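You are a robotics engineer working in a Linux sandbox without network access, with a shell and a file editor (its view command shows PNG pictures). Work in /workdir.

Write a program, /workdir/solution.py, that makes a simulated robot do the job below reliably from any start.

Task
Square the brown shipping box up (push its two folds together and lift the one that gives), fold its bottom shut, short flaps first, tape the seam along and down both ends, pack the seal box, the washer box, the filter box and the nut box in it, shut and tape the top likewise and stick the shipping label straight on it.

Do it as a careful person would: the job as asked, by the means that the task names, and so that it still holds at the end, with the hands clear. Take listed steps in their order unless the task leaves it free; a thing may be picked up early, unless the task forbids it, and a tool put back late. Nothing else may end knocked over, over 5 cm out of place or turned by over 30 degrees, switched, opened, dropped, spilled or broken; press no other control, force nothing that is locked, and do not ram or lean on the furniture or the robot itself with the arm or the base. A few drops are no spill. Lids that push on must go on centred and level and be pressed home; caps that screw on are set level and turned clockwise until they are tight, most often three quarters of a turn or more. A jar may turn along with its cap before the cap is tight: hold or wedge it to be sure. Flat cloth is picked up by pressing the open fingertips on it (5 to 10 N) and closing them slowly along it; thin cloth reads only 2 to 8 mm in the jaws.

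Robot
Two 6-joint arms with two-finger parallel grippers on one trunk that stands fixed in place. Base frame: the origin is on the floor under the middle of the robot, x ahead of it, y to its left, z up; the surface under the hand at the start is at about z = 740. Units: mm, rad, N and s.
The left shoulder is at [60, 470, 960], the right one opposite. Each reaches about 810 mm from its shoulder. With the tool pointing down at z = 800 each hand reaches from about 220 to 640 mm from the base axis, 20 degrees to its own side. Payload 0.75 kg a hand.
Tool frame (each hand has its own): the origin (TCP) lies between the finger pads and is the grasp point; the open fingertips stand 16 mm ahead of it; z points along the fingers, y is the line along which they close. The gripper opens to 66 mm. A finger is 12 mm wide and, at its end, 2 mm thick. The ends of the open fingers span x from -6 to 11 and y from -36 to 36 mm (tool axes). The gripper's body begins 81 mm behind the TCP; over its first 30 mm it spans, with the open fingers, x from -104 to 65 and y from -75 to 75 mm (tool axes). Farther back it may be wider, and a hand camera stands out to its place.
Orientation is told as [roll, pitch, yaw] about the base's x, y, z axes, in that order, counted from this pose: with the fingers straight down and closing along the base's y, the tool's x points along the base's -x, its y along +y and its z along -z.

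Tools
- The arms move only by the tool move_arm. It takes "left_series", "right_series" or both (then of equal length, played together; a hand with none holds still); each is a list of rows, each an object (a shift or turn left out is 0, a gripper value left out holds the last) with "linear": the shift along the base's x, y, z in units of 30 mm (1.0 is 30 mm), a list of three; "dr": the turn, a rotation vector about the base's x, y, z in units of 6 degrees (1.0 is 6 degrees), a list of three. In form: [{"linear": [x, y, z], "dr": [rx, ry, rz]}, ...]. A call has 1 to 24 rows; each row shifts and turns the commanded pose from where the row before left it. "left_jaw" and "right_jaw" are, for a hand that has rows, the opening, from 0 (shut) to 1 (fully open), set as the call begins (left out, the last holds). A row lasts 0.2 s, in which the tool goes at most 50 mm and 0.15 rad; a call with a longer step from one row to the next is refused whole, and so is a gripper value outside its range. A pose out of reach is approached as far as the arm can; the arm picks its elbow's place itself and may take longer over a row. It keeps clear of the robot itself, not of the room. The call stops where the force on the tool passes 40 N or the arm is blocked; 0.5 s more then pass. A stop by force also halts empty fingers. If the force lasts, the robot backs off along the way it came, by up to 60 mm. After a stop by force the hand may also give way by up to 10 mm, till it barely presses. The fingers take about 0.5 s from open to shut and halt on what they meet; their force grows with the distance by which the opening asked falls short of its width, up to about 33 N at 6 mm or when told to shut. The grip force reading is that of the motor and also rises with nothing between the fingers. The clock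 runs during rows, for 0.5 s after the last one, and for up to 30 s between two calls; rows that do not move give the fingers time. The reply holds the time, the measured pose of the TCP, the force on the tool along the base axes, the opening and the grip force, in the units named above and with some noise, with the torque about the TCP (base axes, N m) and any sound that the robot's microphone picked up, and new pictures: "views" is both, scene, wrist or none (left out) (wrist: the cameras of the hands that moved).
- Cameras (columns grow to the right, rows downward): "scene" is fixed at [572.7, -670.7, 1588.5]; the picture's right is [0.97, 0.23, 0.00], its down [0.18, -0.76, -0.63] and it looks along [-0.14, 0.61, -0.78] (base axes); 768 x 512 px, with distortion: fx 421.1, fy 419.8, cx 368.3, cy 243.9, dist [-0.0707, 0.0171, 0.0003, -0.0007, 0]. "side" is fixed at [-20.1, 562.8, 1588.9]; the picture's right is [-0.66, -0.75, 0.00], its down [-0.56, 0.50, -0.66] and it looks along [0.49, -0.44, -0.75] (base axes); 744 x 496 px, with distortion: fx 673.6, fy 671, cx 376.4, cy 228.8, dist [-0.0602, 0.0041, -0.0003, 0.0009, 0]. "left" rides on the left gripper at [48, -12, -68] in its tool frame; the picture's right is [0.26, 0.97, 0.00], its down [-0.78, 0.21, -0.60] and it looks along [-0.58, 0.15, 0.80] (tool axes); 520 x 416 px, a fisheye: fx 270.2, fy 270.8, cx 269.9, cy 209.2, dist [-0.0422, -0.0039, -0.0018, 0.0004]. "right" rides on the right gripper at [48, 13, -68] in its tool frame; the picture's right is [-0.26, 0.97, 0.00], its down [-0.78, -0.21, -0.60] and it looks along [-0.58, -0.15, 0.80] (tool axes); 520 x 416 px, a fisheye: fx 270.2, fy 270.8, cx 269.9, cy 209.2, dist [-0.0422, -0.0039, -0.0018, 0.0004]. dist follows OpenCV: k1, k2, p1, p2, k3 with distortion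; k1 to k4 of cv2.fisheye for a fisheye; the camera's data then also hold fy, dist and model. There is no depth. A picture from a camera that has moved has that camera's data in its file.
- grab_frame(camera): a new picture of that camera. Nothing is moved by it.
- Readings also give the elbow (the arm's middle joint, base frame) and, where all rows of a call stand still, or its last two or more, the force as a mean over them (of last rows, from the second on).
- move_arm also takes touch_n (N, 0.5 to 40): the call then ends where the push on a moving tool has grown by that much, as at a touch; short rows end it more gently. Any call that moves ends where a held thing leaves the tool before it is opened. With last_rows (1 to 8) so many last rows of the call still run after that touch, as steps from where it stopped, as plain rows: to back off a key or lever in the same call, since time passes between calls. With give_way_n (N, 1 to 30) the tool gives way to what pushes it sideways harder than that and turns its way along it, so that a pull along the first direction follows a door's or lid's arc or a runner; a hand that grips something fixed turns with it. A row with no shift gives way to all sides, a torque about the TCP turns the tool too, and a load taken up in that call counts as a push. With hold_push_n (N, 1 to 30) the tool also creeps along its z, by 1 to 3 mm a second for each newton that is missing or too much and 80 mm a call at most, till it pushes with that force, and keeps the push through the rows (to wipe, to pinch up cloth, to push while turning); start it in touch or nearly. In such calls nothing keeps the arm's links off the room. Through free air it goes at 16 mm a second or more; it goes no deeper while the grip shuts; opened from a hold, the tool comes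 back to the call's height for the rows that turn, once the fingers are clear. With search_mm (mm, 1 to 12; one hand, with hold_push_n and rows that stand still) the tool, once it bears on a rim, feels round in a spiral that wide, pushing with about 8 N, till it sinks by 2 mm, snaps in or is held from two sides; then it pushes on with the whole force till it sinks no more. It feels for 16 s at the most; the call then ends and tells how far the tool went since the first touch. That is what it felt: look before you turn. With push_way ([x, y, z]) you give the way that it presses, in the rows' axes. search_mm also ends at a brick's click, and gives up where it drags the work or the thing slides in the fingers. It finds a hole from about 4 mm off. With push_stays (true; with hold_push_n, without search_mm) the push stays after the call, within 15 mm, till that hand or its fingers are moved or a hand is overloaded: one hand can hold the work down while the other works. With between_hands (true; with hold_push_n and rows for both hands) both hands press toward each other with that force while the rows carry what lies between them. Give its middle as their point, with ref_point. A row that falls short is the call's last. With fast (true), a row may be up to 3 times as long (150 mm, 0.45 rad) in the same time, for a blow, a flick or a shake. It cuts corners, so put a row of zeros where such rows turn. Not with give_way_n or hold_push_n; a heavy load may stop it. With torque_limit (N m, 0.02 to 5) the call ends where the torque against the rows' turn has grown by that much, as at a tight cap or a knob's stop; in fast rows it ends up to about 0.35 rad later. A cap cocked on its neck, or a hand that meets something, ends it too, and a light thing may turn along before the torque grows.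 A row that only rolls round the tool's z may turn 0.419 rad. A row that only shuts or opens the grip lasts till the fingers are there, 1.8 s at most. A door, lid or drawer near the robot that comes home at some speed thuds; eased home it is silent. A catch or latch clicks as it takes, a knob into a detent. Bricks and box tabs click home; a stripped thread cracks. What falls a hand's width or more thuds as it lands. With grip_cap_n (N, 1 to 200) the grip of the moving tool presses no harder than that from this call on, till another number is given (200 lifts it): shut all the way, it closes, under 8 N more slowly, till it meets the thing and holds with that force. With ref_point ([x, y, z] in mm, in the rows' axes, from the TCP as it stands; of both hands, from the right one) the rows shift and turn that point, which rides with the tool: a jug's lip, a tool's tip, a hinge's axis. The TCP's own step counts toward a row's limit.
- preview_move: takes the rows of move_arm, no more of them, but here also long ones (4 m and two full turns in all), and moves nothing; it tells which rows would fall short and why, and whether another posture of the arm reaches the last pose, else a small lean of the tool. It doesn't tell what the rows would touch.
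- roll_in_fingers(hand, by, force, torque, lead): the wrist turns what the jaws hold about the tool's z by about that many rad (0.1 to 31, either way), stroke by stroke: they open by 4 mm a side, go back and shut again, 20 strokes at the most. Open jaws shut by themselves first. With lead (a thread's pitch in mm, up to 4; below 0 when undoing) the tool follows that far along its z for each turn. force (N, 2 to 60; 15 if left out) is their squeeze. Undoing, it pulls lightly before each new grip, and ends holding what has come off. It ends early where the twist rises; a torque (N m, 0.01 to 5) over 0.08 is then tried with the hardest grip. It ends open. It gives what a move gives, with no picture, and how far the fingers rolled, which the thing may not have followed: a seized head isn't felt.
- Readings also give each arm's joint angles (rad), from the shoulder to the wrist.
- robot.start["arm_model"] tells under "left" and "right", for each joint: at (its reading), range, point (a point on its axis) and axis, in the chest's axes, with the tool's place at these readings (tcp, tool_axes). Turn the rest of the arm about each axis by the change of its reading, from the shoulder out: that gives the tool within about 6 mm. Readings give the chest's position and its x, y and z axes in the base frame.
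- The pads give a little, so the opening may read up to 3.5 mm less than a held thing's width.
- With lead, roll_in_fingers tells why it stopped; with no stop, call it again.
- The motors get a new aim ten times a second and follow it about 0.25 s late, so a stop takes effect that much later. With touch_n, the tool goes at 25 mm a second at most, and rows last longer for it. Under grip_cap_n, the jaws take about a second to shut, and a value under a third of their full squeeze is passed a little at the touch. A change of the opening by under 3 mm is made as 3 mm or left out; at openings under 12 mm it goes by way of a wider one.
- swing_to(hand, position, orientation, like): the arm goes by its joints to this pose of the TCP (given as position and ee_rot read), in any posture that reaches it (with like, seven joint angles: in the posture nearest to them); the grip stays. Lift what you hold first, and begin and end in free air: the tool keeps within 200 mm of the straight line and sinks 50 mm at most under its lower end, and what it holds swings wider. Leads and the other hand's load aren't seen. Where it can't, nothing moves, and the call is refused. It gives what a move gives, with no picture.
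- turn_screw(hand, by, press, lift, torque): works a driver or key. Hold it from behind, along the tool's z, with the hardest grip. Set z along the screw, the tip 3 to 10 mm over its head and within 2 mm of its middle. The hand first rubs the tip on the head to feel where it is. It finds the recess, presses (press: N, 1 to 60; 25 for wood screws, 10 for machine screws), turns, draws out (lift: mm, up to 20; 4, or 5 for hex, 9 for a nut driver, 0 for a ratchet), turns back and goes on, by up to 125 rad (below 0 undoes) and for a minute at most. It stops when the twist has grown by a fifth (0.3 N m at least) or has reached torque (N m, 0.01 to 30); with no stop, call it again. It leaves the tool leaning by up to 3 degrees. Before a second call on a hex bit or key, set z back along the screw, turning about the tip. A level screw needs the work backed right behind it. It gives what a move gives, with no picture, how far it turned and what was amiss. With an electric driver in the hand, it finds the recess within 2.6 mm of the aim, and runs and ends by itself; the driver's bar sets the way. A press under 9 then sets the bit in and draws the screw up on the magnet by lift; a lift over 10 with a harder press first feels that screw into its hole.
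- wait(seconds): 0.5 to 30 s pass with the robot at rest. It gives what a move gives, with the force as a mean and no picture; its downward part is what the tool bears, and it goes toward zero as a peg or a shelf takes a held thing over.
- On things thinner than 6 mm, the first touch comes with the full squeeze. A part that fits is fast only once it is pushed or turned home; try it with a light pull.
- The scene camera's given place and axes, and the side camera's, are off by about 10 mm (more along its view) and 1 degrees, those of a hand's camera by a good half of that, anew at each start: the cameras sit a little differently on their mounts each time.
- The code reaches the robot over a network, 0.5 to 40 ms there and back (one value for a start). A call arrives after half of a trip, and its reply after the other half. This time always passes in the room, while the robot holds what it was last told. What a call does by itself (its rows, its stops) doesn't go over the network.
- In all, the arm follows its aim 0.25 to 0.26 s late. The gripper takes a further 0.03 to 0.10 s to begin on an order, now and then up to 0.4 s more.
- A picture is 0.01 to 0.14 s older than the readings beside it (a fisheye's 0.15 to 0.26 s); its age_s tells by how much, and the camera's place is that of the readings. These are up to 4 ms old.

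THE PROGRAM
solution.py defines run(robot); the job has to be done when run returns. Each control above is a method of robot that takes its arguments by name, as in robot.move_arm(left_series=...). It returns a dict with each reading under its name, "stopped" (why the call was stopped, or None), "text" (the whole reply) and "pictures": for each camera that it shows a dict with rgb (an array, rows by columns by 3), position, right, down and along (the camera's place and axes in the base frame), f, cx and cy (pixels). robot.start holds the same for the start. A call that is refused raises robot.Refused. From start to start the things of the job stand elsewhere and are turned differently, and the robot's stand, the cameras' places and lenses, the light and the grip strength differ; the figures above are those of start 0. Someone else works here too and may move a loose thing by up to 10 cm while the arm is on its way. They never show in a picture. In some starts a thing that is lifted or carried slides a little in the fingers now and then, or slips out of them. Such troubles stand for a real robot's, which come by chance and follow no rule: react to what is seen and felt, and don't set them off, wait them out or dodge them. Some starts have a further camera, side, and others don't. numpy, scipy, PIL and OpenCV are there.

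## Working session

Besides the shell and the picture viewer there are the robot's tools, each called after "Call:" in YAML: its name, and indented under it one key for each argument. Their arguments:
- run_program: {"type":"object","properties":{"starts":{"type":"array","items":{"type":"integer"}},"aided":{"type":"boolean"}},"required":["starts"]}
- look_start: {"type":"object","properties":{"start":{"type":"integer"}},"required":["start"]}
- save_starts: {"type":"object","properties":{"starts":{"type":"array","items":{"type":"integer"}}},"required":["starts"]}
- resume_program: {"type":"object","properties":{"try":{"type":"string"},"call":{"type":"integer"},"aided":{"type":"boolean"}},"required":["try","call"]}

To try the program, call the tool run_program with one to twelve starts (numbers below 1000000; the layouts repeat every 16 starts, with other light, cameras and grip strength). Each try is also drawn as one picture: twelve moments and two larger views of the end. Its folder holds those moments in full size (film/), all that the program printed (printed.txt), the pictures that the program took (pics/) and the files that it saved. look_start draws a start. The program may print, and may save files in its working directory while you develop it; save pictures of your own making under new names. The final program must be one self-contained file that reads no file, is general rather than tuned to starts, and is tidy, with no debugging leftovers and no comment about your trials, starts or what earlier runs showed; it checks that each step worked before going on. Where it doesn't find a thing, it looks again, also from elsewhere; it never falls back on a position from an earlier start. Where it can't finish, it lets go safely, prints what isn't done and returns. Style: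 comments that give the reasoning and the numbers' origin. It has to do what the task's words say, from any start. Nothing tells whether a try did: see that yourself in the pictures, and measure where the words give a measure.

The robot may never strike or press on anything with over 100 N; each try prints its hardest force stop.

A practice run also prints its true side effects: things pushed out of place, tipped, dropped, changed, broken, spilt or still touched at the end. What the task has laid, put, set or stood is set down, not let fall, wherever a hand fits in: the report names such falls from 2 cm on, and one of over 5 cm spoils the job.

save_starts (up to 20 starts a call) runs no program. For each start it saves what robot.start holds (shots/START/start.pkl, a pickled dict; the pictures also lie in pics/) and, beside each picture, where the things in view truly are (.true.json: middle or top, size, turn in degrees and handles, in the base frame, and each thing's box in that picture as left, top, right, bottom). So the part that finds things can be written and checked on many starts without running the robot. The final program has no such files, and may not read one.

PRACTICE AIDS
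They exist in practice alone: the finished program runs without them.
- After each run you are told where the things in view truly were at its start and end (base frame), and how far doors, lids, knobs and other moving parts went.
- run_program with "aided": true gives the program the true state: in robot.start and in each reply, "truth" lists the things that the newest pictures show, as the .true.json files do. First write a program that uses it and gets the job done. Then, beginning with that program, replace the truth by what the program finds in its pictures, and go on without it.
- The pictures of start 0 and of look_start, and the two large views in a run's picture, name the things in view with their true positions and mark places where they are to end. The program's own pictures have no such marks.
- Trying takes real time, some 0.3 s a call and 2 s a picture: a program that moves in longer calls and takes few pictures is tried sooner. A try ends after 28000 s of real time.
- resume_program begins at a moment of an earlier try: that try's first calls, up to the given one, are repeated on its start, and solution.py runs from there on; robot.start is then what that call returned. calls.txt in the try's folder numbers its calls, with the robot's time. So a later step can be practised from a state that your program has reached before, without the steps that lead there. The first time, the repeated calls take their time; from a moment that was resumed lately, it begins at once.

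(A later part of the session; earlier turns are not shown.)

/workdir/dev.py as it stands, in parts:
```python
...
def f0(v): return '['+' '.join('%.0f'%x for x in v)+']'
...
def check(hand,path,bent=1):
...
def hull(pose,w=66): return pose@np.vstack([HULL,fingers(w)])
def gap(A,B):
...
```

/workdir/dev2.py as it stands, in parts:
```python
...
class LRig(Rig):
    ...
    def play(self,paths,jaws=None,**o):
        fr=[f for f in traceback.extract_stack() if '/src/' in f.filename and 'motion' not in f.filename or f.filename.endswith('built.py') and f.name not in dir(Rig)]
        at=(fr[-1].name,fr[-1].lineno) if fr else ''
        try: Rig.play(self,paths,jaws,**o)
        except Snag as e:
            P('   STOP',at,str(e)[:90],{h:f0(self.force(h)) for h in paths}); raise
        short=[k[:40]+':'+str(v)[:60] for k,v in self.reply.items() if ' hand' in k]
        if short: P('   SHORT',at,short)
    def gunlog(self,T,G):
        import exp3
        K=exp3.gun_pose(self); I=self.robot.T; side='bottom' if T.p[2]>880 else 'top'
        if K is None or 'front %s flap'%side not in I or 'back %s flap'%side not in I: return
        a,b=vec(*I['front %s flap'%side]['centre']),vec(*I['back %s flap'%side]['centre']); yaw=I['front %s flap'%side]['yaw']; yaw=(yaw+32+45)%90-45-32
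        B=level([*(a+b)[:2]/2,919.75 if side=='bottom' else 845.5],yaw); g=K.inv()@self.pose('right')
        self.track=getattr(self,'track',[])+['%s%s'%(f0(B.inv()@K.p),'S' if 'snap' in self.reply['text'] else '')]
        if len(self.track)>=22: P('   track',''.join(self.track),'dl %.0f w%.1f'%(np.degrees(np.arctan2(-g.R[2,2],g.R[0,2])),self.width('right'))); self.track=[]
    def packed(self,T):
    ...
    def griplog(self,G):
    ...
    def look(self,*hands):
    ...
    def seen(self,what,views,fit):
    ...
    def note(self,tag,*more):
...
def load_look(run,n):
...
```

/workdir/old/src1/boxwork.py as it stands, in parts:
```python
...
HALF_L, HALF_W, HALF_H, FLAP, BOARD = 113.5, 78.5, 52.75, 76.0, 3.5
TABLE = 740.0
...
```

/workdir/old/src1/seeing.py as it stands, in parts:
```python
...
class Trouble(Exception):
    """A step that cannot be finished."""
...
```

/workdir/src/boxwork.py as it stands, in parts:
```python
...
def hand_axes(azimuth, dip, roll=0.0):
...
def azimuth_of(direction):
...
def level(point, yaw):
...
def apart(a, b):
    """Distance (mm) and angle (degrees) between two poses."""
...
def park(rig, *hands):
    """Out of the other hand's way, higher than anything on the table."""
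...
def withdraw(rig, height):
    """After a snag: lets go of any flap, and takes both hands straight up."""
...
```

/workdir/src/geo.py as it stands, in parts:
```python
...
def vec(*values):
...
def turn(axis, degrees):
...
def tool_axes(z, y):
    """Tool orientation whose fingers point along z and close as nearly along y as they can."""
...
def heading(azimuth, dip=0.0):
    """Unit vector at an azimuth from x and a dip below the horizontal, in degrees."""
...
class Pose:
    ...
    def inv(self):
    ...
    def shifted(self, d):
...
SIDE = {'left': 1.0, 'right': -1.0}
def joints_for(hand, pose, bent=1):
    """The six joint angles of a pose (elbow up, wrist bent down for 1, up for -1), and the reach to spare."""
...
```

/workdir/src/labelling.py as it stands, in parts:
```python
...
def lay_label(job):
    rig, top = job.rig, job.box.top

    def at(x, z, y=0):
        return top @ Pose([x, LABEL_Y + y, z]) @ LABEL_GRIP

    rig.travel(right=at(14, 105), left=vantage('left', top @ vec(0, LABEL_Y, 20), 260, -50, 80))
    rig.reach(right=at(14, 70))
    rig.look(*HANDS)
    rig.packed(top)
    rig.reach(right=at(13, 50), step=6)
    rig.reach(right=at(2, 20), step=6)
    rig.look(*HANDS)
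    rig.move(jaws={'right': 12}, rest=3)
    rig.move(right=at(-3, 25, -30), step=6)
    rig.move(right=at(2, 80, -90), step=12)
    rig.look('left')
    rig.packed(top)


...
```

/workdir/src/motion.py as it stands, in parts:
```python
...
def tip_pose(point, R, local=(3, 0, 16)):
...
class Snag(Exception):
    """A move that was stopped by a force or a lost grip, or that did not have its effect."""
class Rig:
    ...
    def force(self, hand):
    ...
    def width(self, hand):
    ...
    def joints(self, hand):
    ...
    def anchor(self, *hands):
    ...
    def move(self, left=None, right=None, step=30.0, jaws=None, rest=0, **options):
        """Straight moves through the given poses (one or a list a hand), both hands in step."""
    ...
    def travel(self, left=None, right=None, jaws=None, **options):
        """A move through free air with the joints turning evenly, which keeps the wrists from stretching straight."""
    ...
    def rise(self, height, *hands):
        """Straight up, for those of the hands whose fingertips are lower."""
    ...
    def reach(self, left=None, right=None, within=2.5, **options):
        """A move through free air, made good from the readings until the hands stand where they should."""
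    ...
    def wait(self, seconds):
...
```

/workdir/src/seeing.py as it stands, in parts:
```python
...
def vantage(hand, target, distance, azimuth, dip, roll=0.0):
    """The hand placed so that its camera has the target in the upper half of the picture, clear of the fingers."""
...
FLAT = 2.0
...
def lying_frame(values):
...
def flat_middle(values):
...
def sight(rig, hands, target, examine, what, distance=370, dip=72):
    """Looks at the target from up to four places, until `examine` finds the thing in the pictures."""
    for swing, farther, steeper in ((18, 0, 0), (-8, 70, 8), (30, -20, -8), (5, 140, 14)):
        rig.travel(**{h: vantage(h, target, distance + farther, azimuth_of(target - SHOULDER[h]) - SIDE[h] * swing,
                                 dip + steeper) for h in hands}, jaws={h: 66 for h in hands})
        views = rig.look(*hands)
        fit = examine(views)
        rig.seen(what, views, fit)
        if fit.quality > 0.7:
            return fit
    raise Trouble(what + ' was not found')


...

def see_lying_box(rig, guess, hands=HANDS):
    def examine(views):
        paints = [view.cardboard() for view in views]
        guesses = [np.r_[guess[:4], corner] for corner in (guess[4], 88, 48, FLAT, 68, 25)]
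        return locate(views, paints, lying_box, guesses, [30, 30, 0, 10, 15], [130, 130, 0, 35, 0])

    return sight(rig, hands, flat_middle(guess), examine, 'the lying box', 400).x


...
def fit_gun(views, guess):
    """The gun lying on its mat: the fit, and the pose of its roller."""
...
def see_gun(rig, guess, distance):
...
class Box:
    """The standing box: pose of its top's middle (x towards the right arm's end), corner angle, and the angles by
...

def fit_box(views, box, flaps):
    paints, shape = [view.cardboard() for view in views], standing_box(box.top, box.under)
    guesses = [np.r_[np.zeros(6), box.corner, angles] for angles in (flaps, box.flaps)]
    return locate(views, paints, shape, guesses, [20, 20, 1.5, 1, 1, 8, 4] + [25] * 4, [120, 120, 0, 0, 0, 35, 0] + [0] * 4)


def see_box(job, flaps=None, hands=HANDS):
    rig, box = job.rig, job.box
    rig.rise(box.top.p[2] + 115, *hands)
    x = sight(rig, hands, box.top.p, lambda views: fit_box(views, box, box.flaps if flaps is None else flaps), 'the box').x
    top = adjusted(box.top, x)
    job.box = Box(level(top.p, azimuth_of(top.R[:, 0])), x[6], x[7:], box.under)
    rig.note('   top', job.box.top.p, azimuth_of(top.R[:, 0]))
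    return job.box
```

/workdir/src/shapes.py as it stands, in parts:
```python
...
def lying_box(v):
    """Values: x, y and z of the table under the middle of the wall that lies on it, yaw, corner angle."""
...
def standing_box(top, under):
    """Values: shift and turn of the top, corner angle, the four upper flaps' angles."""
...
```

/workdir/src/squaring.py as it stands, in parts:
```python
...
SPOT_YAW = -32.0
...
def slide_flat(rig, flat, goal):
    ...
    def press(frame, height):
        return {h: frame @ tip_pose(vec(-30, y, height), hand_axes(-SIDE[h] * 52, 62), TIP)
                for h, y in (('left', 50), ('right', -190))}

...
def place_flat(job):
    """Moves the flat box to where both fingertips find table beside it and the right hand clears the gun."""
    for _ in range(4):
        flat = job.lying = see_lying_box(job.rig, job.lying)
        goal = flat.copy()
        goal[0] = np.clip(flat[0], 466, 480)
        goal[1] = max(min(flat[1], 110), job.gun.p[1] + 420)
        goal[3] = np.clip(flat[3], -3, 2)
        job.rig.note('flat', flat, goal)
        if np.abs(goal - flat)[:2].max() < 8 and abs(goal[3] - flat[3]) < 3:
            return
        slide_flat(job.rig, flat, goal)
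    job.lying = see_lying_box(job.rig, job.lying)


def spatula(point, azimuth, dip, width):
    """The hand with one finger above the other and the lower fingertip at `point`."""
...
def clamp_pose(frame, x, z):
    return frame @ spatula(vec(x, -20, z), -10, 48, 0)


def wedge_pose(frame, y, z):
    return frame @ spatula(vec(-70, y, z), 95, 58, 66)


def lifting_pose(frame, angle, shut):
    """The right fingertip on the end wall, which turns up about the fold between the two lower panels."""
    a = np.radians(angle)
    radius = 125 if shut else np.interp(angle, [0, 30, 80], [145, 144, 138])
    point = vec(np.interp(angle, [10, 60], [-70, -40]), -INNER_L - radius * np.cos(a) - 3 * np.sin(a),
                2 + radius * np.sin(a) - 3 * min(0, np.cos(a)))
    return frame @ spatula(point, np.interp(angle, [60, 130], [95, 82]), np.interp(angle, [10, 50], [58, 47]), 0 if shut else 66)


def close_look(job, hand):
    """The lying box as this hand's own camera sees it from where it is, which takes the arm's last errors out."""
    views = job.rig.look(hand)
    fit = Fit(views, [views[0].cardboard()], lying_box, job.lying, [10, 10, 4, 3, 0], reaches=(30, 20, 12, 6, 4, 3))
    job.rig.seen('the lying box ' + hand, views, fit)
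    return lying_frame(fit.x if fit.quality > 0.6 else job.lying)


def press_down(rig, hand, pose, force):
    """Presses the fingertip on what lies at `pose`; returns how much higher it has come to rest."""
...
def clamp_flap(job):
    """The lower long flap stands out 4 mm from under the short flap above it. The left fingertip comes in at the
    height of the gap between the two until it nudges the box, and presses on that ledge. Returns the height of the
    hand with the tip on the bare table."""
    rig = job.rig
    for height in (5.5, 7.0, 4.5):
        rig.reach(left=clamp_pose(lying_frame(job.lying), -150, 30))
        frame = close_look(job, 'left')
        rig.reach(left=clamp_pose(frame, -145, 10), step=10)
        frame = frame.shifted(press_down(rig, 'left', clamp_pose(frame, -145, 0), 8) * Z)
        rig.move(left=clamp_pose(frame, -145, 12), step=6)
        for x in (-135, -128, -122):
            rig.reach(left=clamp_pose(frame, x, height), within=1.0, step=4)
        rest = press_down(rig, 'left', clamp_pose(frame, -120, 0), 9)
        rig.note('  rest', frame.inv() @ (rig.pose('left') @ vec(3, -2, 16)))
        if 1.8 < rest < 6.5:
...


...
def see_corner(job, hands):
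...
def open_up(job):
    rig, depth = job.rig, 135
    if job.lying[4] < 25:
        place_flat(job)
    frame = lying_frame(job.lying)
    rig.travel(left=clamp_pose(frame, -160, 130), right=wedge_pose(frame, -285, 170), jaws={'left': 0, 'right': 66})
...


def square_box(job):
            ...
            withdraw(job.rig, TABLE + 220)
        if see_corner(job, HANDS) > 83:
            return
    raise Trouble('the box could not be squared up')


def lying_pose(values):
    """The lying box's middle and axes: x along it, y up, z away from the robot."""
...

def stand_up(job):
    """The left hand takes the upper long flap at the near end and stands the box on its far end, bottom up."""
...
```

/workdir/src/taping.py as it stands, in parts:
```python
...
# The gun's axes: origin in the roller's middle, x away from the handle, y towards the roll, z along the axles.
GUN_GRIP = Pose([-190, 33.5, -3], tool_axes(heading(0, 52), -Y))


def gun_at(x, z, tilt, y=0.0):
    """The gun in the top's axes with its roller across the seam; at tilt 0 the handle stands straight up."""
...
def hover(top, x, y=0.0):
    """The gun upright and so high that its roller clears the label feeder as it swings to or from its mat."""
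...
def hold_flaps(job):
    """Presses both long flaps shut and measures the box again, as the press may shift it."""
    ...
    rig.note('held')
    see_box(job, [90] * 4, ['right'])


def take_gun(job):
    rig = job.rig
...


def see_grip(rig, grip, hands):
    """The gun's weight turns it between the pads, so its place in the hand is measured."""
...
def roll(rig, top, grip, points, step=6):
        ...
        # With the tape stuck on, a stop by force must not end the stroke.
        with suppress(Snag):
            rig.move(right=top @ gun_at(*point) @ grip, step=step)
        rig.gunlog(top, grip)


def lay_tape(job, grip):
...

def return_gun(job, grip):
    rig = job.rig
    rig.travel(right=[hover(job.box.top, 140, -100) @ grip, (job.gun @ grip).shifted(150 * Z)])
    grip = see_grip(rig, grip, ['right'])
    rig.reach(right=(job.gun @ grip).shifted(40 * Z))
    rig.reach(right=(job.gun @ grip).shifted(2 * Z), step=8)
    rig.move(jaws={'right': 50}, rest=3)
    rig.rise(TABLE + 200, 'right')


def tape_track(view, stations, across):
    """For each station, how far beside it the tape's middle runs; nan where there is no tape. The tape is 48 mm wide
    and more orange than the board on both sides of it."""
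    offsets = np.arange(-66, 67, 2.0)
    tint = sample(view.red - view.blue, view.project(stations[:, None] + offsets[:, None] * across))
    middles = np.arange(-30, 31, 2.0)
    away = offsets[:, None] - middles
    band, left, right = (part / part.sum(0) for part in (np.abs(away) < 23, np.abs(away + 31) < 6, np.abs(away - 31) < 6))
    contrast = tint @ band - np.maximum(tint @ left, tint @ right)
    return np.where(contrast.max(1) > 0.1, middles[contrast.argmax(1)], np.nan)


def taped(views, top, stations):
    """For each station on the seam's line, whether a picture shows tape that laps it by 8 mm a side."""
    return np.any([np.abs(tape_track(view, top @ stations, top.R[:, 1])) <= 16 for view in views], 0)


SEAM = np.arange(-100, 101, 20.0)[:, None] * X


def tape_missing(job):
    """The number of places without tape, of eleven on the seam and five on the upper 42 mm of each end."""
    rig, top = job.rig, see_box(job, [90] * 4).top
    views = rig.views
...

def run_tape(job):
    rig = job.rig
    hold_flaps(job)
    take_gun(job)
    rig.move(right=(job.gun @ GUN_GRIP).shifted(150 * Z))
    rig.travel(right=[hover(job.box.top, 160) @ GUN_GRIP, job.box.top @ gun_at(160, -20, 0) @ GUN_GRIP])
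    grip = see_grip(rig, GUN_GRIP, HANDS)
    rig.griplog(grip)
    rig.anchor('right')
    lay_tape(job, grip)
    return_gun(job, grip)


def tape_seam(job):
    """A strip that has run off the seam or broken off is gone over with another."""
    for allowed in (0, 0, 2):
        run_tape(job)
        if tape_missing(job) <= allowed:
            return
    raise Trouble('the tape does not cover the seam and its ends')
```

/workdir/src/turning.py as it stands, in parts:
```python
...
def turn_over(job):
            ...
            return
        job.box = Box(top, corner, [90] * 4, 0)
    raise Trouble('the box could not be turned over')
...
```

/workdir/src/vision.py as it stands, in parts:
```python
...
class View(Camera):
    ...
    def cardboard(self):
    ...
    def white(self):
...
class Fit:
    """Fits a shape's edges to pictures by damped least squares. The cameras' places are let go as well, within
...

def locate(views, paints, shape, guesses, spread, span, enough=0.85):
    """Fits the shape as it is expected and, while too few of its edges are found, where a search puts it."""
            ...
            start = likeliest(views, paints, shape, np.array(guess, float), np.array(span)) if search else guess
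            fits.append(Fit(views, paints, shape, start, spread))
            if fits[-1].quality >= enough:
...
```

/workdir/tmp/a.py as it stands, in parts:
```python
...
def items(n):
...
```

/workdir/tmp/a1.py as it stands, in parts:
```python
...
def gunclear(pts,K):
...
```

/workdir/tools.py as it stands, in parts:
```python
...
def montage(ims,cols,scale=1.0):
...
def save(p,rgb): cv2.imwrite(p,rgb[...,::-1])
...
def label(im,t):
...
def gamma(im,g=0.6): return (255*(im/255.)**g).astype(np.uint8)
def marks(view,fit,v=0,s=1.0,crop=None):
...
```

```bash
cd /workdir; cat > tmp/a3.py <<'E'
from tmp.lay import *
def boxclear(pts,v,skip=()):
    B=lying_box(np.array([v],float)); out=[]
    for k in range(12):
        q=np.abs((pts-B.p[0,k])@B.R[0,k])-B.half[k]; out.append((np.linalg.norm(np.maximum(q,0),axis=1)+np.minimum(q.max(1),0)).min())
    return np.array(out)
if __name__=='__main__':
 f=lying_frame([480,0,740,0])
 for az,dip,roll,y in ((-10,48,0,-20),(-10,45,0,-20),(-10,42,0,-20),(-10,48,20,-20),(-10,48,-20,-20),(-30,48,0,-20),(-10,42,20,-20),(-10,42,-20,-20)):
    R=tool_axes(heading(az,dip),heading(az,dip-90))@turn(Z,roll); p=f@tip_pose(vec(-120,y,3.5),R,(3,-2,16))
    pts=p@HULL; W=hull(p,0)
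    print(az,dip,roll,y,*['%d:%.0f(%d)'%(c,boxclear(pts,[480,0,740,0,c]).min(),boxclear(pts,[480,0,740,0,c]).argmin()) for c in (60,90,110,120,135,150)],'low %.0f'%(pts[:,2].min()-740),'xmax %.0f'%(pts[:,0].max()-480),check('left',[p.shifted(-14*X)]))
E
./py tmp/a3.py
```

```text
-10 48 0 -20 60:3(11) 90:16(11) 110:10(11) 120:3(11) 135:9(11) 150:16(11) low 27 xmax -125 left spare 113 q3 -1.05..-1.05 q4 0.76..0.76 q5 0.29..0.29 plat 30 low 767
-10 45 0 -20 60:8(11) 90:22(11) 110:15(11) 120:8(11) 135:12(11) 150:20(11) low 20 xmax -131 left spare 116 q3 -1.14..-1.14 q4 0.77..0.77 q5 0.38..0.38 plat 22 low 760
-10 42 0 -20 60:13(11) 90:28(11) 110:21(11) 120:13(11) 135:16(11) 150:24(11) low 14 xmax -137 left spare 118 q3 -1.22..-1.22 q4 0.80..0.80 q5 0.47..0.47 plat 16 low 754
-10 48 20 -20 60:5(11) 90:18(11) 110:12(11) 120:5(11) 135:12(11) 150:13(11) low 24 xmax -129 left spare 113 q3 -1.05..-1.05 q4 0.76..0.76 q5 -0.05..-0.05 plat 9 low 764
-10 48 -20 -20 60:1(11) 90:14(11) 110:8(11) 120:1(11) 135:6(11) 150:30(11) low 26 xmax -124 left spare 113 q3 -1.05..-1.05 q4 0.76..0.76 q5 0.64..0.64 plat 30 low 766
-30 48 0 -20 60:-2(11) 90:9(11) 110:4(11) 120:-2(11) 135:4(11) 150:-1(11) low 27 xmax -118 left spare 152 q3 -1.34..-1.34 q4 0.45..0.45 q5 0.29..0.29 plat 15 low 767
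-10 42 20 -20 60:16(11) 90:30(11) 110:23(11) 120:16(11) 135:21(11) 150:18(11) low 12 xmax -140 left spare 118 q3 -1.22..-1.22 q4 0.80..0.80 q5 0.12..0.12 plat 1 low 752
-10 42 -20 -20 60:12(11) 90:26(11) 110:19(11) 120:12(11) 135:14(11) 150:34(11) low 13 xmax -137 left spare 119 q3 -1.22..-1.22 q4 0.79..0.79 q5 0.82..0.82 plat 19 low 753
```

```bash
cd /workdir; python3 - <<'E'
import re
def sub(f,a,b,n=1):
    s=open(f).read(); assert s.count(a)>=1,(f,a); open(f,'w').write(s.replace(a,b) if n==0 else s.replace(a,b,n))
# --- dev logging
sub('dev2.py',"yaw=I['front %s flap'%side]['yaw']; yaw=(yaw+32+45)%90-45-32","yaw=azimuth_of(b-a); yaw=(yaw+32+45)%90-45-32")
sub('dev2.py',"{h:f0(self.force(h)) for h in paths}); raise","{h:f0(np.degrees(self.joints(h))) for h in paths}); raise")
sub('dev2.py',"str(e)[:90],","str(e)[:70],")
# --- seeing
sub('src/seeing.py','''        rig.travel(**{h: vantage(h, target, distance + farther, azimuth_of(target - SHOULDER[h]) - SIDE[h] * swing,
                                 dip + steeper) for h in hands}, jaws={h: 66 for h in hands})
''','''        with suppress(Snag):
            rig.travel(**{h: vantage(h, target, distance + farther, azimuth_of(target - SHOULDER[h]) - SIDE[h] * swing,
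                                     dip + steeper) for h in hands}, jaws={h: 66 for h in hands})
''')
sub('src/seeing.py','''def see_lying_box(rig, guess, hands=HANDS):
    def examine(views):
        paints = [view.cardboard() for view in views]
        guesses = [np.r_[guess[:4], corner] for corner in (guess[4], 88, 48, FLAT, 68, 25)]
        return locate(views, paints, lying_box, guesses, [30, 30, 0, 10, 15], [130, 130, 0, 35, 0])

    return sight(rig, hands, flat_middle(guess), examine, 'the lying box', 400).x
''','''def fit_lying_box(views, guess):
    guesses = [np.r_[guess[:4], corner] for corner in (guess[4], 88, 48, FLAT, 68, 25, 130, 110)]
    return locate(views, [view.cardboard() for view in views], lying_box, guesses, [30, 30, 0, 10, 15], [130, 130, 0, 35, 0])


def see_lying_box(rig, guess, hands=HANDS):
    return sight(rig, hands, flat_middle(guess), lambda views: fit_lying_box(views, guess), 'the lying box', 400).x
''')
sub('src/seeing.py','''def fit_box(views, box, flaps):
    paints, shape = [view.cardboard() for view in views], standing_box(box.top, box.under)
    guesses = [np.r_[np.zeros(6), box.corner, angles] for angles in (flaps, box.flaps)]
''','''def fit_box(views, box, states):
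    paints, shape = [view.cardboard() for view in views], standing_box(box.top, box.under)
    guesses = [np.r_[np.zeros(6), box.corner, flaps] for flaps in states + (box.flaps,)]
''')
sub('src/seeing.py','''def see_box(job, flaps=None, hands=HANDS):
    rig, box = job.rig, job.box
    rig.rise(box.top.p[2] + 115, *hands)
    x = sight(rig, hands, box.top.p, lambda views: fit_box(views, box, box.flaps if flaps is None else flaps), 'the box').x
''','''def see_box(job, *states, hands=HANDS):
    """Measures the standing box. Its flaps stand as they did before, or about as in one of the states."""
    rig, box = job.rig, job.box
    rig.rise(box.top.p[2] + 115, *hands)
    x = sight(rig, hands, box.top.p, lambda views: fit_box(views, box, states), 'the box').x
''')
# --- squaring
f='src/squaring.py'
sub(f,"hand_axes(-SIDE[h] * 52, 62)","hand_axes(-SIDE[h] * 48, 77)")
sub(f,'''        goal[0] = np.clip(flat[0], 466, 480)
        goal[1] = max(min(flat[1], 110), job.gun.p[1] + 420)''','''        goal[0] = np.clip(flat[0], 470, 476)
        goal[1] = max(min(flat[1], 110), job.gun.p[1] + 445)''')
sub(f,"spatula(vec(x, -20, z), -10, 48, 0)","spatula(vec(x, -20, z), -4, 45, 0)")
sub(f,"spatula(vec(-70, y, z), 95, 58, 66)","spatula(vec(-75, y, z), 95, 63, 66)")
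sub(f,"np.interp(angle, [10, 60], [-70, -40])","np.interp(angle, [10, 60], [-75, -40])")
sub(f,"np.interp(angle, [10, 50], [58, 47])","np.interp(angle, [10, 50], [63, 47])")
sub(f,'''    return lying_frame(fit.x if fit.quality > 0.6 else job.lying)
''','''    if fit.quality < 0.45:
        raise Snag('the box is not where it was')
    return lying_frame(fit.x)
''')
sub(f,"rest = press_down(rig, 'left', clamp_pose(frame, -120, 0), 9)","rest = press_down(rig, 'left', clamp_pose(frame, -118, 0), 9)")
sub(f,'''        if see_corner(job, HANDS) > 83:
            return''','''        if 83 < see_corner(job, HANDS) < 103:
            return''')
sub(f,'''    rig, depth = job.rig, 135
    if job.lying[4] < 25:''','''    rig, depth = job.rig, 135
    if job.lying[4] > 90:
        return rig.wait(20)
    if job.lying[4] < 25:''')
s=open(f).read(); i=s.index('def stand_up(job):')
s=s[:i]+'''def tip_up(job):
    """The left hand takes the upper long flap at the near end and stands the box on its far end, bottom up."""
    rig = job.rig
    box = lying_pose(job.lying)
    grip = Pose([25 - INNER_W * np.cos(np.radians(job.lying[4])), 76.75, -102], tool_axes(turn(Y, -25) @ Z, Y))
    way, swing = [], SPOT_YAW + 90 - job.lying[3]
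    for s in np.linspace(0, 1, 10):
        R = turn(Z, s * swing) @ box.R @ turn(X, 90 * s)
        xy = box.p[:2] + (job.spot - box.p[:2]) * min(1, 1.5 * s)
        way.append(Pose([*xy, TABLE + 12 + 127 * abs(R[2, 2]) + HALF_W * abs(R[2, 1])], R) @ grip)
    park(rig, 'right')
    rig.travel(left=(box @ grip @ Pose(-70 * Z)).shifted(90 * Z), jaws={'left': 66})
    rig.reach(left=box @ grip @ Pose(-60 * Z))
    rig.reach(left=box @ grip, step=15)
    rig.move(jaws={'left': 0}, rest=4)
    rig.note('pinched', rig.width('left'))
    if rig.width('left') < 1:
        raise Snag('the flap is not between the fingers')
    rig.move(left=way[0], step=10)
    rig.move(left=way[1:], step=20)
    rig.move(left=way[-1].shifted(-12 * Z), step=8, rest=2)
    rig.note('down')
    rig.move(jaws={'left': 50}, rest=3)
    rig.move(left=rig.aim['left'] @ Pose(-70 * Z), step=20)


def stand_up(job):
    """A box that has slid out of the fingers on the way has either come to stand or fallen back."""
    rig = job.rig
    job.box = Box(level([*job.spot, TABLE + 127 + HALF_H], SPOT_YAW), 180 - job.lying[4], np.zeros(4), 0)
    for _ in range(4):
        try:
            tip_up(job)
        except Snag:
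            withdraw(rig, job.box.top.p[2] + 115)
        with suppress(Trouble):
            return see_box(job)
        see_corner(job, HANDS)
    raise Trouble('the box could not be stood up')
'''
open(f,'w').write(s)
# --- taping
f='src/taping.py'
sub(f,"see_box(job, [90] * 4, ['right'])","see_box(job, SHUT, hands=['right'])")
sub(f,"GUN_GRIP = Pose([-190, 33.5, -3], tool_axes(heading(0, 52), -Y))\n","GUN_GRIP = Pose([-190, 33.5, -3], tool_axes(heading(0, 52), -Y))\nSHUT, SPRUNG = [90, 90, 90, 90], [90, 90, 52, 52]\n")
s=open(f).read(); i=s.index('def take_gun(job):'); j=s.index('def see_grip(')
s=s[:i]+'''def gun_way(gun, grip):
    """From high up to just above the grip. Straight ahead of the shoulder the wrist would pass through its
    stretched posture on the way down, so for a gun that lies there the way begins farther left."""
    aside = max(0, -375 - gun.p[1]) * Y
    return [(gun @ grip).shifted(shift) for shift in (aside + 150 * Z, aside + 55 * Z, 55 * Z)]


def holds_gun(rig):
    return 15 < rig.width('right') < 28


def grasp_gun(job):
    rig, way = job.rig, gun_way(job.gun, GUN_GRIP)
    rig.travel(right=way[0])
    rig.reach(right=way[1:], step=20)
    fit, gun = fit_gun(rig.look('right'), job.gun)
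    rig.seen('the tape gun', None, fit)
    if fit.quality < 0.45 or apart(gun, job.gun)[0] > 15:
        raise Snag('the tape gun is not where it was')
    job.gun, grip = gun, gun @ GUN_GRIP
    rig.reach(right=grip.shifted(35 * Z), jaws={'right': 55})
    rig.reach(right=grip, step=10)
    rig.move(jaws={'right': 0}, rest=4, grip_cap_n=200)
    job.home = job.home or gun
    rig.move(right=way[-1], step=12)
    if not holds_gun(rig):
        raise Snag('the tape gun is not between the fingers')
    rig.move(right=way[1::-1], step=20)


def leave_gun(job):
    rig = job.rig
    rig.anchor('right')
    rig.move(jaws={'right': 50}, rest=3)
    rig.move(right=gun_way(job.gun, GUN_GRIP)[::-1], step=20)


def take_gun(job):
    for _ in range(5):
        job.gun = see_gun(job.rig, job.gun, 300)
        try:
            return grasp_gun(job)
        except Snag:
            if holds_gun(job.rig):
                return
            leave_gun(job)
    raise Trouble('the tape gun could not be taken')


'''+s[j:]
i=s.index('def return_gun(job, grip):'); j=s.index('def tape_track(')
s=s[:i]+'''def return_gun(job, grip):
    """From anywhere at the height of `hover` back to where the gun was first taken."""
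    rig, job.gun = job.rig, job.home
    rig.travel(right=gun_way(job.gun, grip)[0])
    grip = see_grip(rig, grip, ['right'])
    rig.reach(right=gun_way(job.gun, grip)[1:], step=20)
    rig.reach(right=(job.gun @ grip).shifted(2 * Z), step=8)
    leave_gun(job)


def stow_gun(job):
    """Sees to it that the gun lies in its place, whatever has become of it."""
    rig = job.rig
    for _ in range(4):
        try:
            if holds_gun(rig):
                rig.rise(TABLE + 235, 'right')
                return_gun(job, GUN_GRIP)
            job.gun = see_gun(rig, job.gun, 300)
            distance, angle = apart(job.gun, job.home or job.gun)
            if distance < 30 and angle < 12:
                job.home = None
                return
            take_gun(job)
        except Snag:
            rig.anchor('right')
    raise Trouble('the tape gun could not be put back')


'''+s[j:]
i=s.index('def run_tape(job):')
s=s[:i]+'''def run_tape(job):
    rig = job.rig
    hold_flaps(job)
    take_gun(job)
    rig.travel(right=[hover(job.box.top, 160) @ GUN_GRIP, job.box.top @ gun_at(160, -20, 0) @ GUN_GRIP])
    grip = see_grip(rig, GUN_GRIP, HANDS)
    rig.griplog(grip)
    rig.anchor('right')
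    lay_tape(job, grip)
    rig.travel(right=hover(job.box.top, 140, -100) @ grip)
    return_gun(job, grip)


def tape_seam(job):
    """A strip that has run off the seam or broken off is gone over with another."""
    for allowed in (0, 0, 2, 2):
        try:
            run_tape(job)
        except Snag:
            job.rig.anchor(*HANDS)
        stow_gun(job)
        if tape_missing(job) <= allowed:
            return
    raise Trouble('the tape does not cover the seam and its ends')
'''
s=s.replace("see_box(job, [90] * 4).top","see_box(job, SHUT, SPRUNG).top")
s=s.replace('''        rig.gunlog(top, grip)
''','''        if not holds_gun(rig):
            raise Snag('the tape gun has left the fingers')
        rig.gunlog(top, grip)
''')
open(f,'w').write(s)
sub('src/turning.py',"job.box = Box(top, corner, [90] * 4, 0)","job.box = Box(top, corner, SHUT, 0)")
E
grep -n "see_box(" src/*.py | cut -c1-120; ls runs/071_start0/looks | tail -5; grep -n -A14 "=== stick_label" runs/071_start0/log.txt | cut -c1-200; ls runs | grep 064; grep -n -A30 "label" runs/064_start0/log.txt | cut -c1-170 | tail -30
```

```text
src/closing.py:175:        see_box(job, expected)
src/labelling.py:20:    see_box(job)
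src/labelling.py:77:    see_box(job)
src/packing.py:94:        top = see_box(job).top
src/seeing.py:164:def see_box(job, *states, hands=HANDS):
src/squaring.py:235:            return see_box(job)
src/taping.py:37:    see_box(job, SHUT, hands=['right'])
src/taping.py:177:    rig, top = job.rig, see_box(job, SHUT, SPRUNG).top
src/turning.py:62:        top = see_box(job).top
src/turning.py:103:        see_box(job, [0, 0, -45, -45])
028.pk
029.pk
030.pk
031.pk
032.pk
89:=== stick_label t879 n333
90-  see#27 the label q1.00 n92 [432 -499 822 -9] | [436 -495 821] y-98.0 t0
91-   in box sea [20 -37 -80] y90 t5 was [-6 39 -79] y2 t3 fil [-45 -31 -80] y89 t0 nut [-2 -27 -43] y91 t1 shi [8 -38 36] y92 t38
92-   SHORT ('lay_label', 35) ["right hand out of reach, approached as f:row 5 (row 5: the arm would meet the robot's body; short by "]
93-   SHORT ('lay_label', 35) ["right hand out of reach, approached as f:row 1 (row 1: the arm would meet the robot's body; short by "]
94-   SHORT ('lay_label', 35) ["right hand out of reach, approached as f:row 1 (row 1: the arm would meet the robot's body; short by "]
95-   SHORT ('lay_label', 35) ["right hand out of reach, approached as f:row 1 (row 1: the arm would meet the robot's body; short by "]
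96-   SHORT ('lay_label', 38) ["right hand out of reach, approached as f:row 1 (row 1: the arm would meet the robot's body; short by "]
97-   in box sea [19 -36 -80] y90 t5 was [-6 39 -79] y2 t3 fil [-45 -31 -80] y89 t0 nut [-2 -27 -43] y91 t1 shi [-22 -136 24] y121 t69
98-dab [-2.2 -1.8 3.6] [-5.1 -4.9 24.0]
99-dab [-2.5 25.6 3.5] [-5.1 -7.0 24.4]
100-dab [-1.8 -28.0 3.8] [-5.0 -6.5 25.1]
101-dab [38.0 -0.7 3.6] [-3.7 -4.8 26.0]
102-dab [38.4 26.7 3.8] [-3.2 -6.1 23.6]
103-dab [37.7 -29.4 0.5] [-5.5 -5.2 21.7]
064_start4grep: runs/064_start0/log.txt: No such file or directory
```

```bash
cd /workdir; ./py - <<'E'
from dev2 import *
from tools import *
ims=[]
for n in (27,28,29,30):
    v,d=load_look('071_start0',n)
    for h,w in zip(d['hands'],v): ims.append(label(gamma(w.rgb,0.8),'%d %s'%(n,h)))
save('tmp/v.png',montage(ims,3,0.9))
E
grep -v "see#\|top \[" runs/064_start4/log.txt | tail -22 | cut -c1-160
```

```text
   box [386 -10 792] az -27.2 H [-0.0, -0.0, 1.0] sh 91 bt=90 ft=90 lt=92 rt=90
at r t841 [401 -487 828] e [0.1 -0.1 0.1] 0.1 F [-2 4 4] w29.7 q5 1.38
     ('[259 -362 -24]', -90.0, 0, [820.0, 822.0])
shut r t844 [402 -488 832] e [1.3 -0.8 4.3] 1.3 F [-1 3 8] w0.0 q5 1.41
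     ('[259 -361 -18]', -90.0, 0, [821.0, 833.0])
up r t848 [380 -486 957] e [0.8 0.6 -0.0] 0.4 F [4 -3 -4] w0.0 q5 1.47
     ('[233 -378 78]', -87.0, 37, [888.0, 958.0])
over r t861 [323 -54 916] e [0.2 0.8 0.5] 0.2 F [-2 -7 3] w0.0 q5 0.98
     ('[7 -37 37]', -116.0, 36, [847.0, 916.0])
50 r t864 [321 -53 897] e [0.0 0.2 0.1] 0.0 F [-1 -6 4] w0.0 q5 1.02
     ('[9 -35 25]', -118.0, 27, [844.0, 897.0])
20 r t866 [310 -48 867] e [0.0 0.1 0.0] 0.1 F [0 -5 4] w0.0 q5 1.08
     ('[2 -35 11]', -120.0, 9, [844.0, 867.0])
open r t869 [310 -47 867] e [0.1 1.0 -0.2] 0.6 F [-0 -6 3] w12.0 q5 1.08
     ('[1 -36 8]', -120.0, 7, [844.0, 861.0])
out r t872 [292 -76 872] e [-0.6 -2.5 0.4] 0.3 F [2 6 -6] w12.0 q5 1.12
     ('[0 -35 1]', -120.0, 2, [844.0, 847.0])
out r t875 [271 -132 928] e [1.0 -2.3 1.8] 0.5 F [2 6 -5] w12.0 q5 1.09
     ('[0 -35 1]', -120.0, 2, [844.0, 847.0])
```

View /workdir/tmp/v.png

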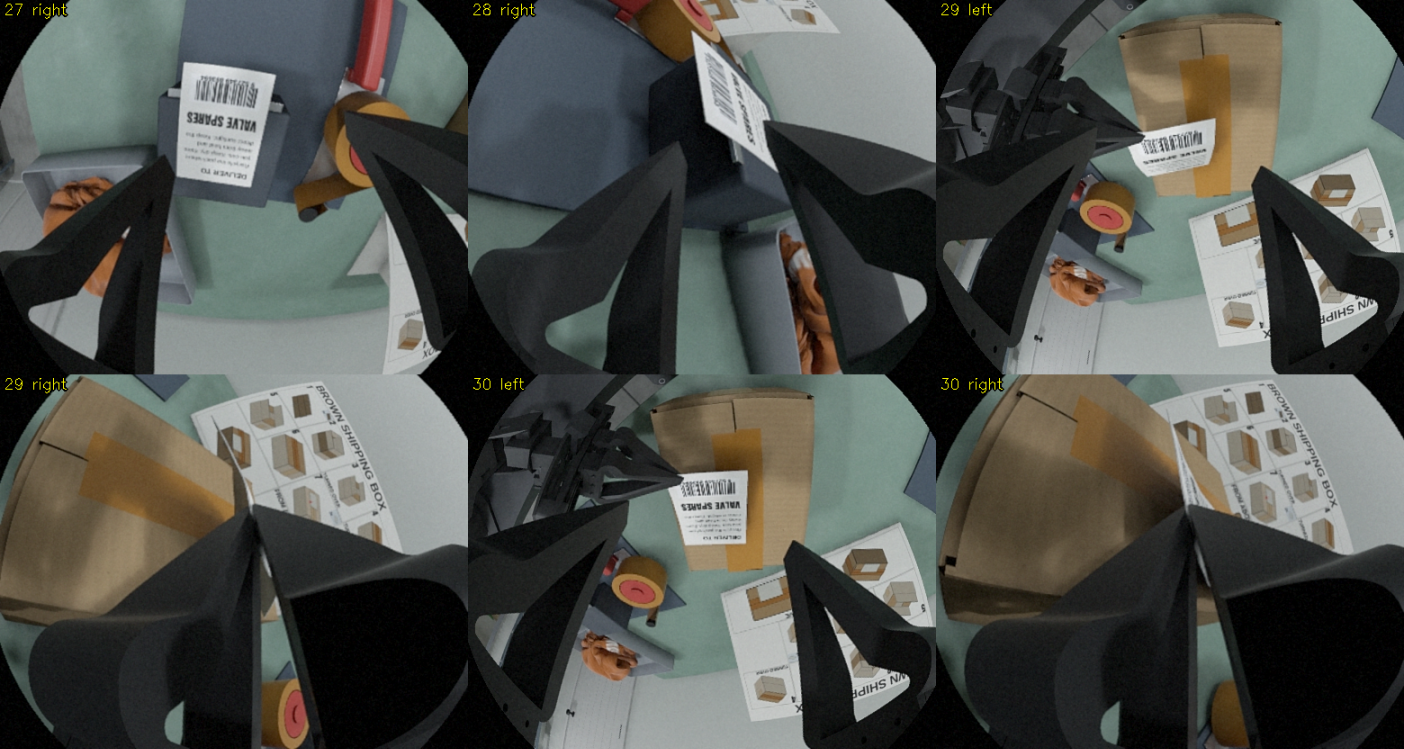

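```bash
cd /workdir; ./py - <<'E'
from dev2 import *
from main import *
from tools import *
v,d=load_look('071_start0',29)
held=Pose(*d['tool']['right'])@LABEL_GRIP.inv()@Pose([-57,0,4]); views=v[:1]
fit = locate(views, [views[0].white()], hanging_label(held), [[0, 0, 0, 0, 0, yaw, 48] for yaw in (0, 12, -12)],[6, 6, 3, 3, 3, 10, 10], [15, 15, 0, 0, 0, 25, 0], enough=0.7)
f2=Fit(views,[views[0].white()],hanging_label(held),[0,0,0,0,0,0,45],[6, 6, 3, 3, 3, 10, 10],spacing=4); print(f2.x,f2.quality,f2.found)
a=marks(views[0],fit,0,4)[440:880,760:1360]; b=marks(views[0],f2,0,4)[440:880,760:1360]
save('tmp/v.png',montage([a,b],2))
E
```

```text
[ 0.8 -0.8  0.3 -8.6 -0.6  1.7 38.1] 0.8409090909090909 74
```

View /workdir/tmp/v.png

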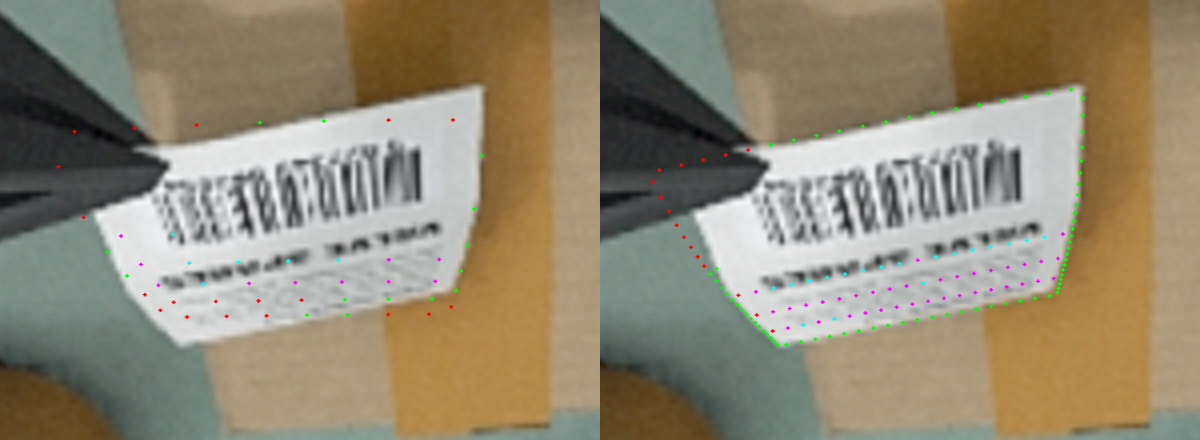

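```bash
cd /workdir; python3 - <<'E'
def sub(f,a,b):
    s=open(f).read(); assert s.count(a)>=1,(f,a); open(f,'w').write(s.replace(a,b,1))
sub('src/vision.py',"def locate(views, paints, shape, guesses, spread, span, enough=0.85):","def locate(views, paints, shape, guesses, spread, span, enough=0.85, spacing=10.0):")
sub('src/vision.py',"fits.append(Fit(views, paints, shape, start, spread))","fits.append(Fit(views, paints, shape, start, spread, spacing=spacing))")
f='src/labelling.py'
sub(f,'''    """By how many degrees the label has turned between the pads, as the left hand's camera shows it."""''','''    """The label sags and turns between the pads. Returns the angle by which its free end hangs to the side."""''')
sub(f,'''[[0, 0, 0, 0, 0, yaw, 48] for yaw in (0, 12, -12)],
                 [6, 6, 3, 3, 3, 10, 10], [15, 15, 0, 0, 0, 25, 0], enough=0.7)''','''[[0, 0, 0, -6, 0, yaw, 42] for yaw in (0, 12, -12)],
                 [6, 6, 3, 5, 4, 10, 10], [15, 15, 0, 0, 0, 25, 0], enough=0.7, spacing=4)''')
sub(f,'''    if fit.found < 10:
        raise Snag('the label is not between the fingers')
    return fit.x[5]''','''    if fit.found < 25:
        raise Snag('the label is not between the fingers')
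    first, *_, last = held.inv() @ hanging_label(held)(fit.x[None]).p[0]
    return np.degrees(np.arcsin((last - first)[1] / (LABEL_HALF[0] * 5 / 3)))''')
sub(f,"    rig.packed(top)\n    top = top @","    rig.note('askew', askew)\n    rig.packed(top)\n    top = top @")
E
./build; ./py - <<'E'
from dev2 import *
from main import *
def press(frame, height):
    return {h: frame @ tip_pose(vec(-30, y, height), hand_axes(-SIDE[h] * 48, 77), TIP) for h, y in (('left', 50), ('right', -190))}
from tmp.lay import L
from tmp.a2 import G
from tmp.a1 import gunclear
for s,T in L.items():
    b=T['brown shipping box']; a=[*b['centre'][:2],740,b['yaw']+90]; g=[np.clip(a[0],470,476),max(min(a[1],110),G[s][1]+445),740,np.clip(a[3],-3,2)]
    f,e=lying_frame(a),lying_frame(g); P0=[press(x,h) for x in (f,e) for h in (10,80)]; K=level([*G[s],777],0)
    print(s,f0(g[:2]),*['%s q4>%.0f sp%.0f'%(h[0],min(np.degrees(joints_for(h,p[h])[0][4]) for p in P0),min(joints_for(h,p[h])[1] for p in P0)) for h in HANDS],'gap %.0f'%gap(hull(P0[0]['left']),hull(P0[0]['right'])),'gun %.0f'%min(min(gunclear(hull(p['right']),K)) for p in P0),
      'wedge %.0f'%min(gunclear(hull(wedge_pose(e.shifted(8*X),-278,0)),K)),'deep sp%.0f'%joints_for('right',lifting_pose(e.shifted(10*X),135,True))[1],check('left',[clamp_pose(e,-145,0)])[5:])
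E
```

```text
/workdir/built.py 1906 lines
0 [470 69] l q4>36 sp128 r q4>32 sp137 gap 82 gun 78 wedge 4 deep sp90 spare 187 q3 -1.32..-1.32 q4 0.74..0.74 q5 0.70..0.70 plat 11 low 757
1 [470 66] l q4>38 sp128 r q4>29 sp128 gap 82 gun 25 wedge -1 deep sp86 spare 159 q3 -1.18..-1.18 q4 0.82..0.82 q5 0.62..0.62 plat 16 low 757
2 [470 -25] l q4>50 sp58 r q4>22 sp195 gap 82 gun 66 wedge 24 deep sp154 spare 97 q3 -1.05..-1.05 q4 0.87..0.87 q5 0.37..0.37 plat 11 low 757
3 [470 82] l q4>37 sp122 r q4>31 sp128 gap 82 gun 75 wedge 20 deep sp81 spare 199 q3 -1.36..-1.36 q4 0.73..0.73 q5 0.74..0.74 plat 11 low 757
4 [470 80] l q4>33 sp137 r q4>29 sp124 gap 82 gun 55 wedge -1 deep sp79 spare 182 q3 -1.27..-1.27 q4 0.77..0.77 q5 0.69..0.69 plat 15 low 757
5 [476 33] l q4>42 sp84 r q4>36 sp125 gap 82 gun 90 wedge 6 deep sp104 spare 126 q3 -1.10..-1.10 q4 0.86..0.86 q5 0.50..0.50 plat 19 low 757
6 [470 162] l q4>27 sp184 r q4>48 sp53 gap 82 gun 74 wedge 14 deep sp19 spare 274 q3 -1.65..-1.65 q4 0.68..0.68 q5 1.04..1.04 plat 11 low 757
7 [470 159] l q4>27 sp182 r q4>48 sp72 gap 82 gun 73 wedge 4 deep sp22 spare 271 q3 -1.64..-1.64 q4 0.68..0.68 q5 1.03..1.03 plat 11 low 757
8 [476 73] l q4>38 sp66 r q4>34 sp130 gap 82 gun 47 wedge 47 deep sp83 spare 189 q3 -1.34..-1.34 q4 0.73..0.73 q5 0.70..0.70 plat 17 low 757
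9 [470 27] l q4>40 sp101 r q4>35 sp152 gap 82 gun 73 wedge 4 deep sp112 spare 122 q3 -1.08..-1.08 q4 0.88..0.88 q5 0.50..0.50 plat 16 low 757
10 [470 35] l q4>37 sp106 r q4>30 sp153 gap 82 gun 91 wedge 17 deep sp110 spare 139 q3 -1.14..-1.14 q4 0.83..0.83 q5 0.54..0.54 plat 15 low 757
11 [470 117] l q4>31 sp158 r q4>36 sp103 gap 82 gun 79 wedge 35 deep sp54 spare 232 q3 -1.48..-1.48 q4 0.70..0.70 q5 0.87..0.87 plat 11 low 757
12 [470 130] l q4>32 sp166 r q4>32 sp94 gap 82 gun 73 wedge 4 deep sp44 spare 244 q3 -1.53..-1.53 q4 0.69..0.69 q5 0.92..0.92 plat 11 low 757
13 [473 56] l q4>40 sp107 r q4>34 sp144 gap 82 gun 101 wedge 47 deep sp97 spare 174 q3 -1.28..-1.28 q4 0.75..0.75 q5 0.64..0.64 plat 14 low 757
14 [470 130] l q4>29 sp168 r q4>35 sp89 gap 82 gun 55 wedge -1 deep sp41 spare 230 q3 -1.43..-1.43 q4 0.72..0.72 q5 0.87..0.87 plat 15 low 757
15 [476 -30] l q4>51 sp36 r q4>26 sp193 gap 82 gun 75 wedge 18 deep sp152 spare 91 q3 -1.04..-1.04 q4 0.88..0.88 q5 0.34..0.34 plat 17 low 757
```

```bash
cd /workdir; python3 - <<'E'
def sub(f,a,b):
    s=open(f).read(); assert s.count(a)>=1,(f,a); open(f,'w').write(s.replace(a,b))
f='src/squaring.py'
sub(f,"job.gun.p[1] + 445)","job.gun.p[1] + np.interp(job.gun.p[0], [560, 600], [452, 432]))")
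sub(f,"np.clip(flat[0], 470, 476)","np.clip(flat[0], 472, 478)")
sub(f,"clamp_pose(lying_frame(job.lying), -150, 30)","clamp_pose(lying_frame(job.lying), -146, 30)")
sub(f,"clamp_pose(frame, -145,","clamp_pose(frame, -140,")
sub(f,"for x in (-135, -128, -122):","for x in (-134, -128, -122):")
E
./build
```

```text
/workdir/built.py 1906 lines
```

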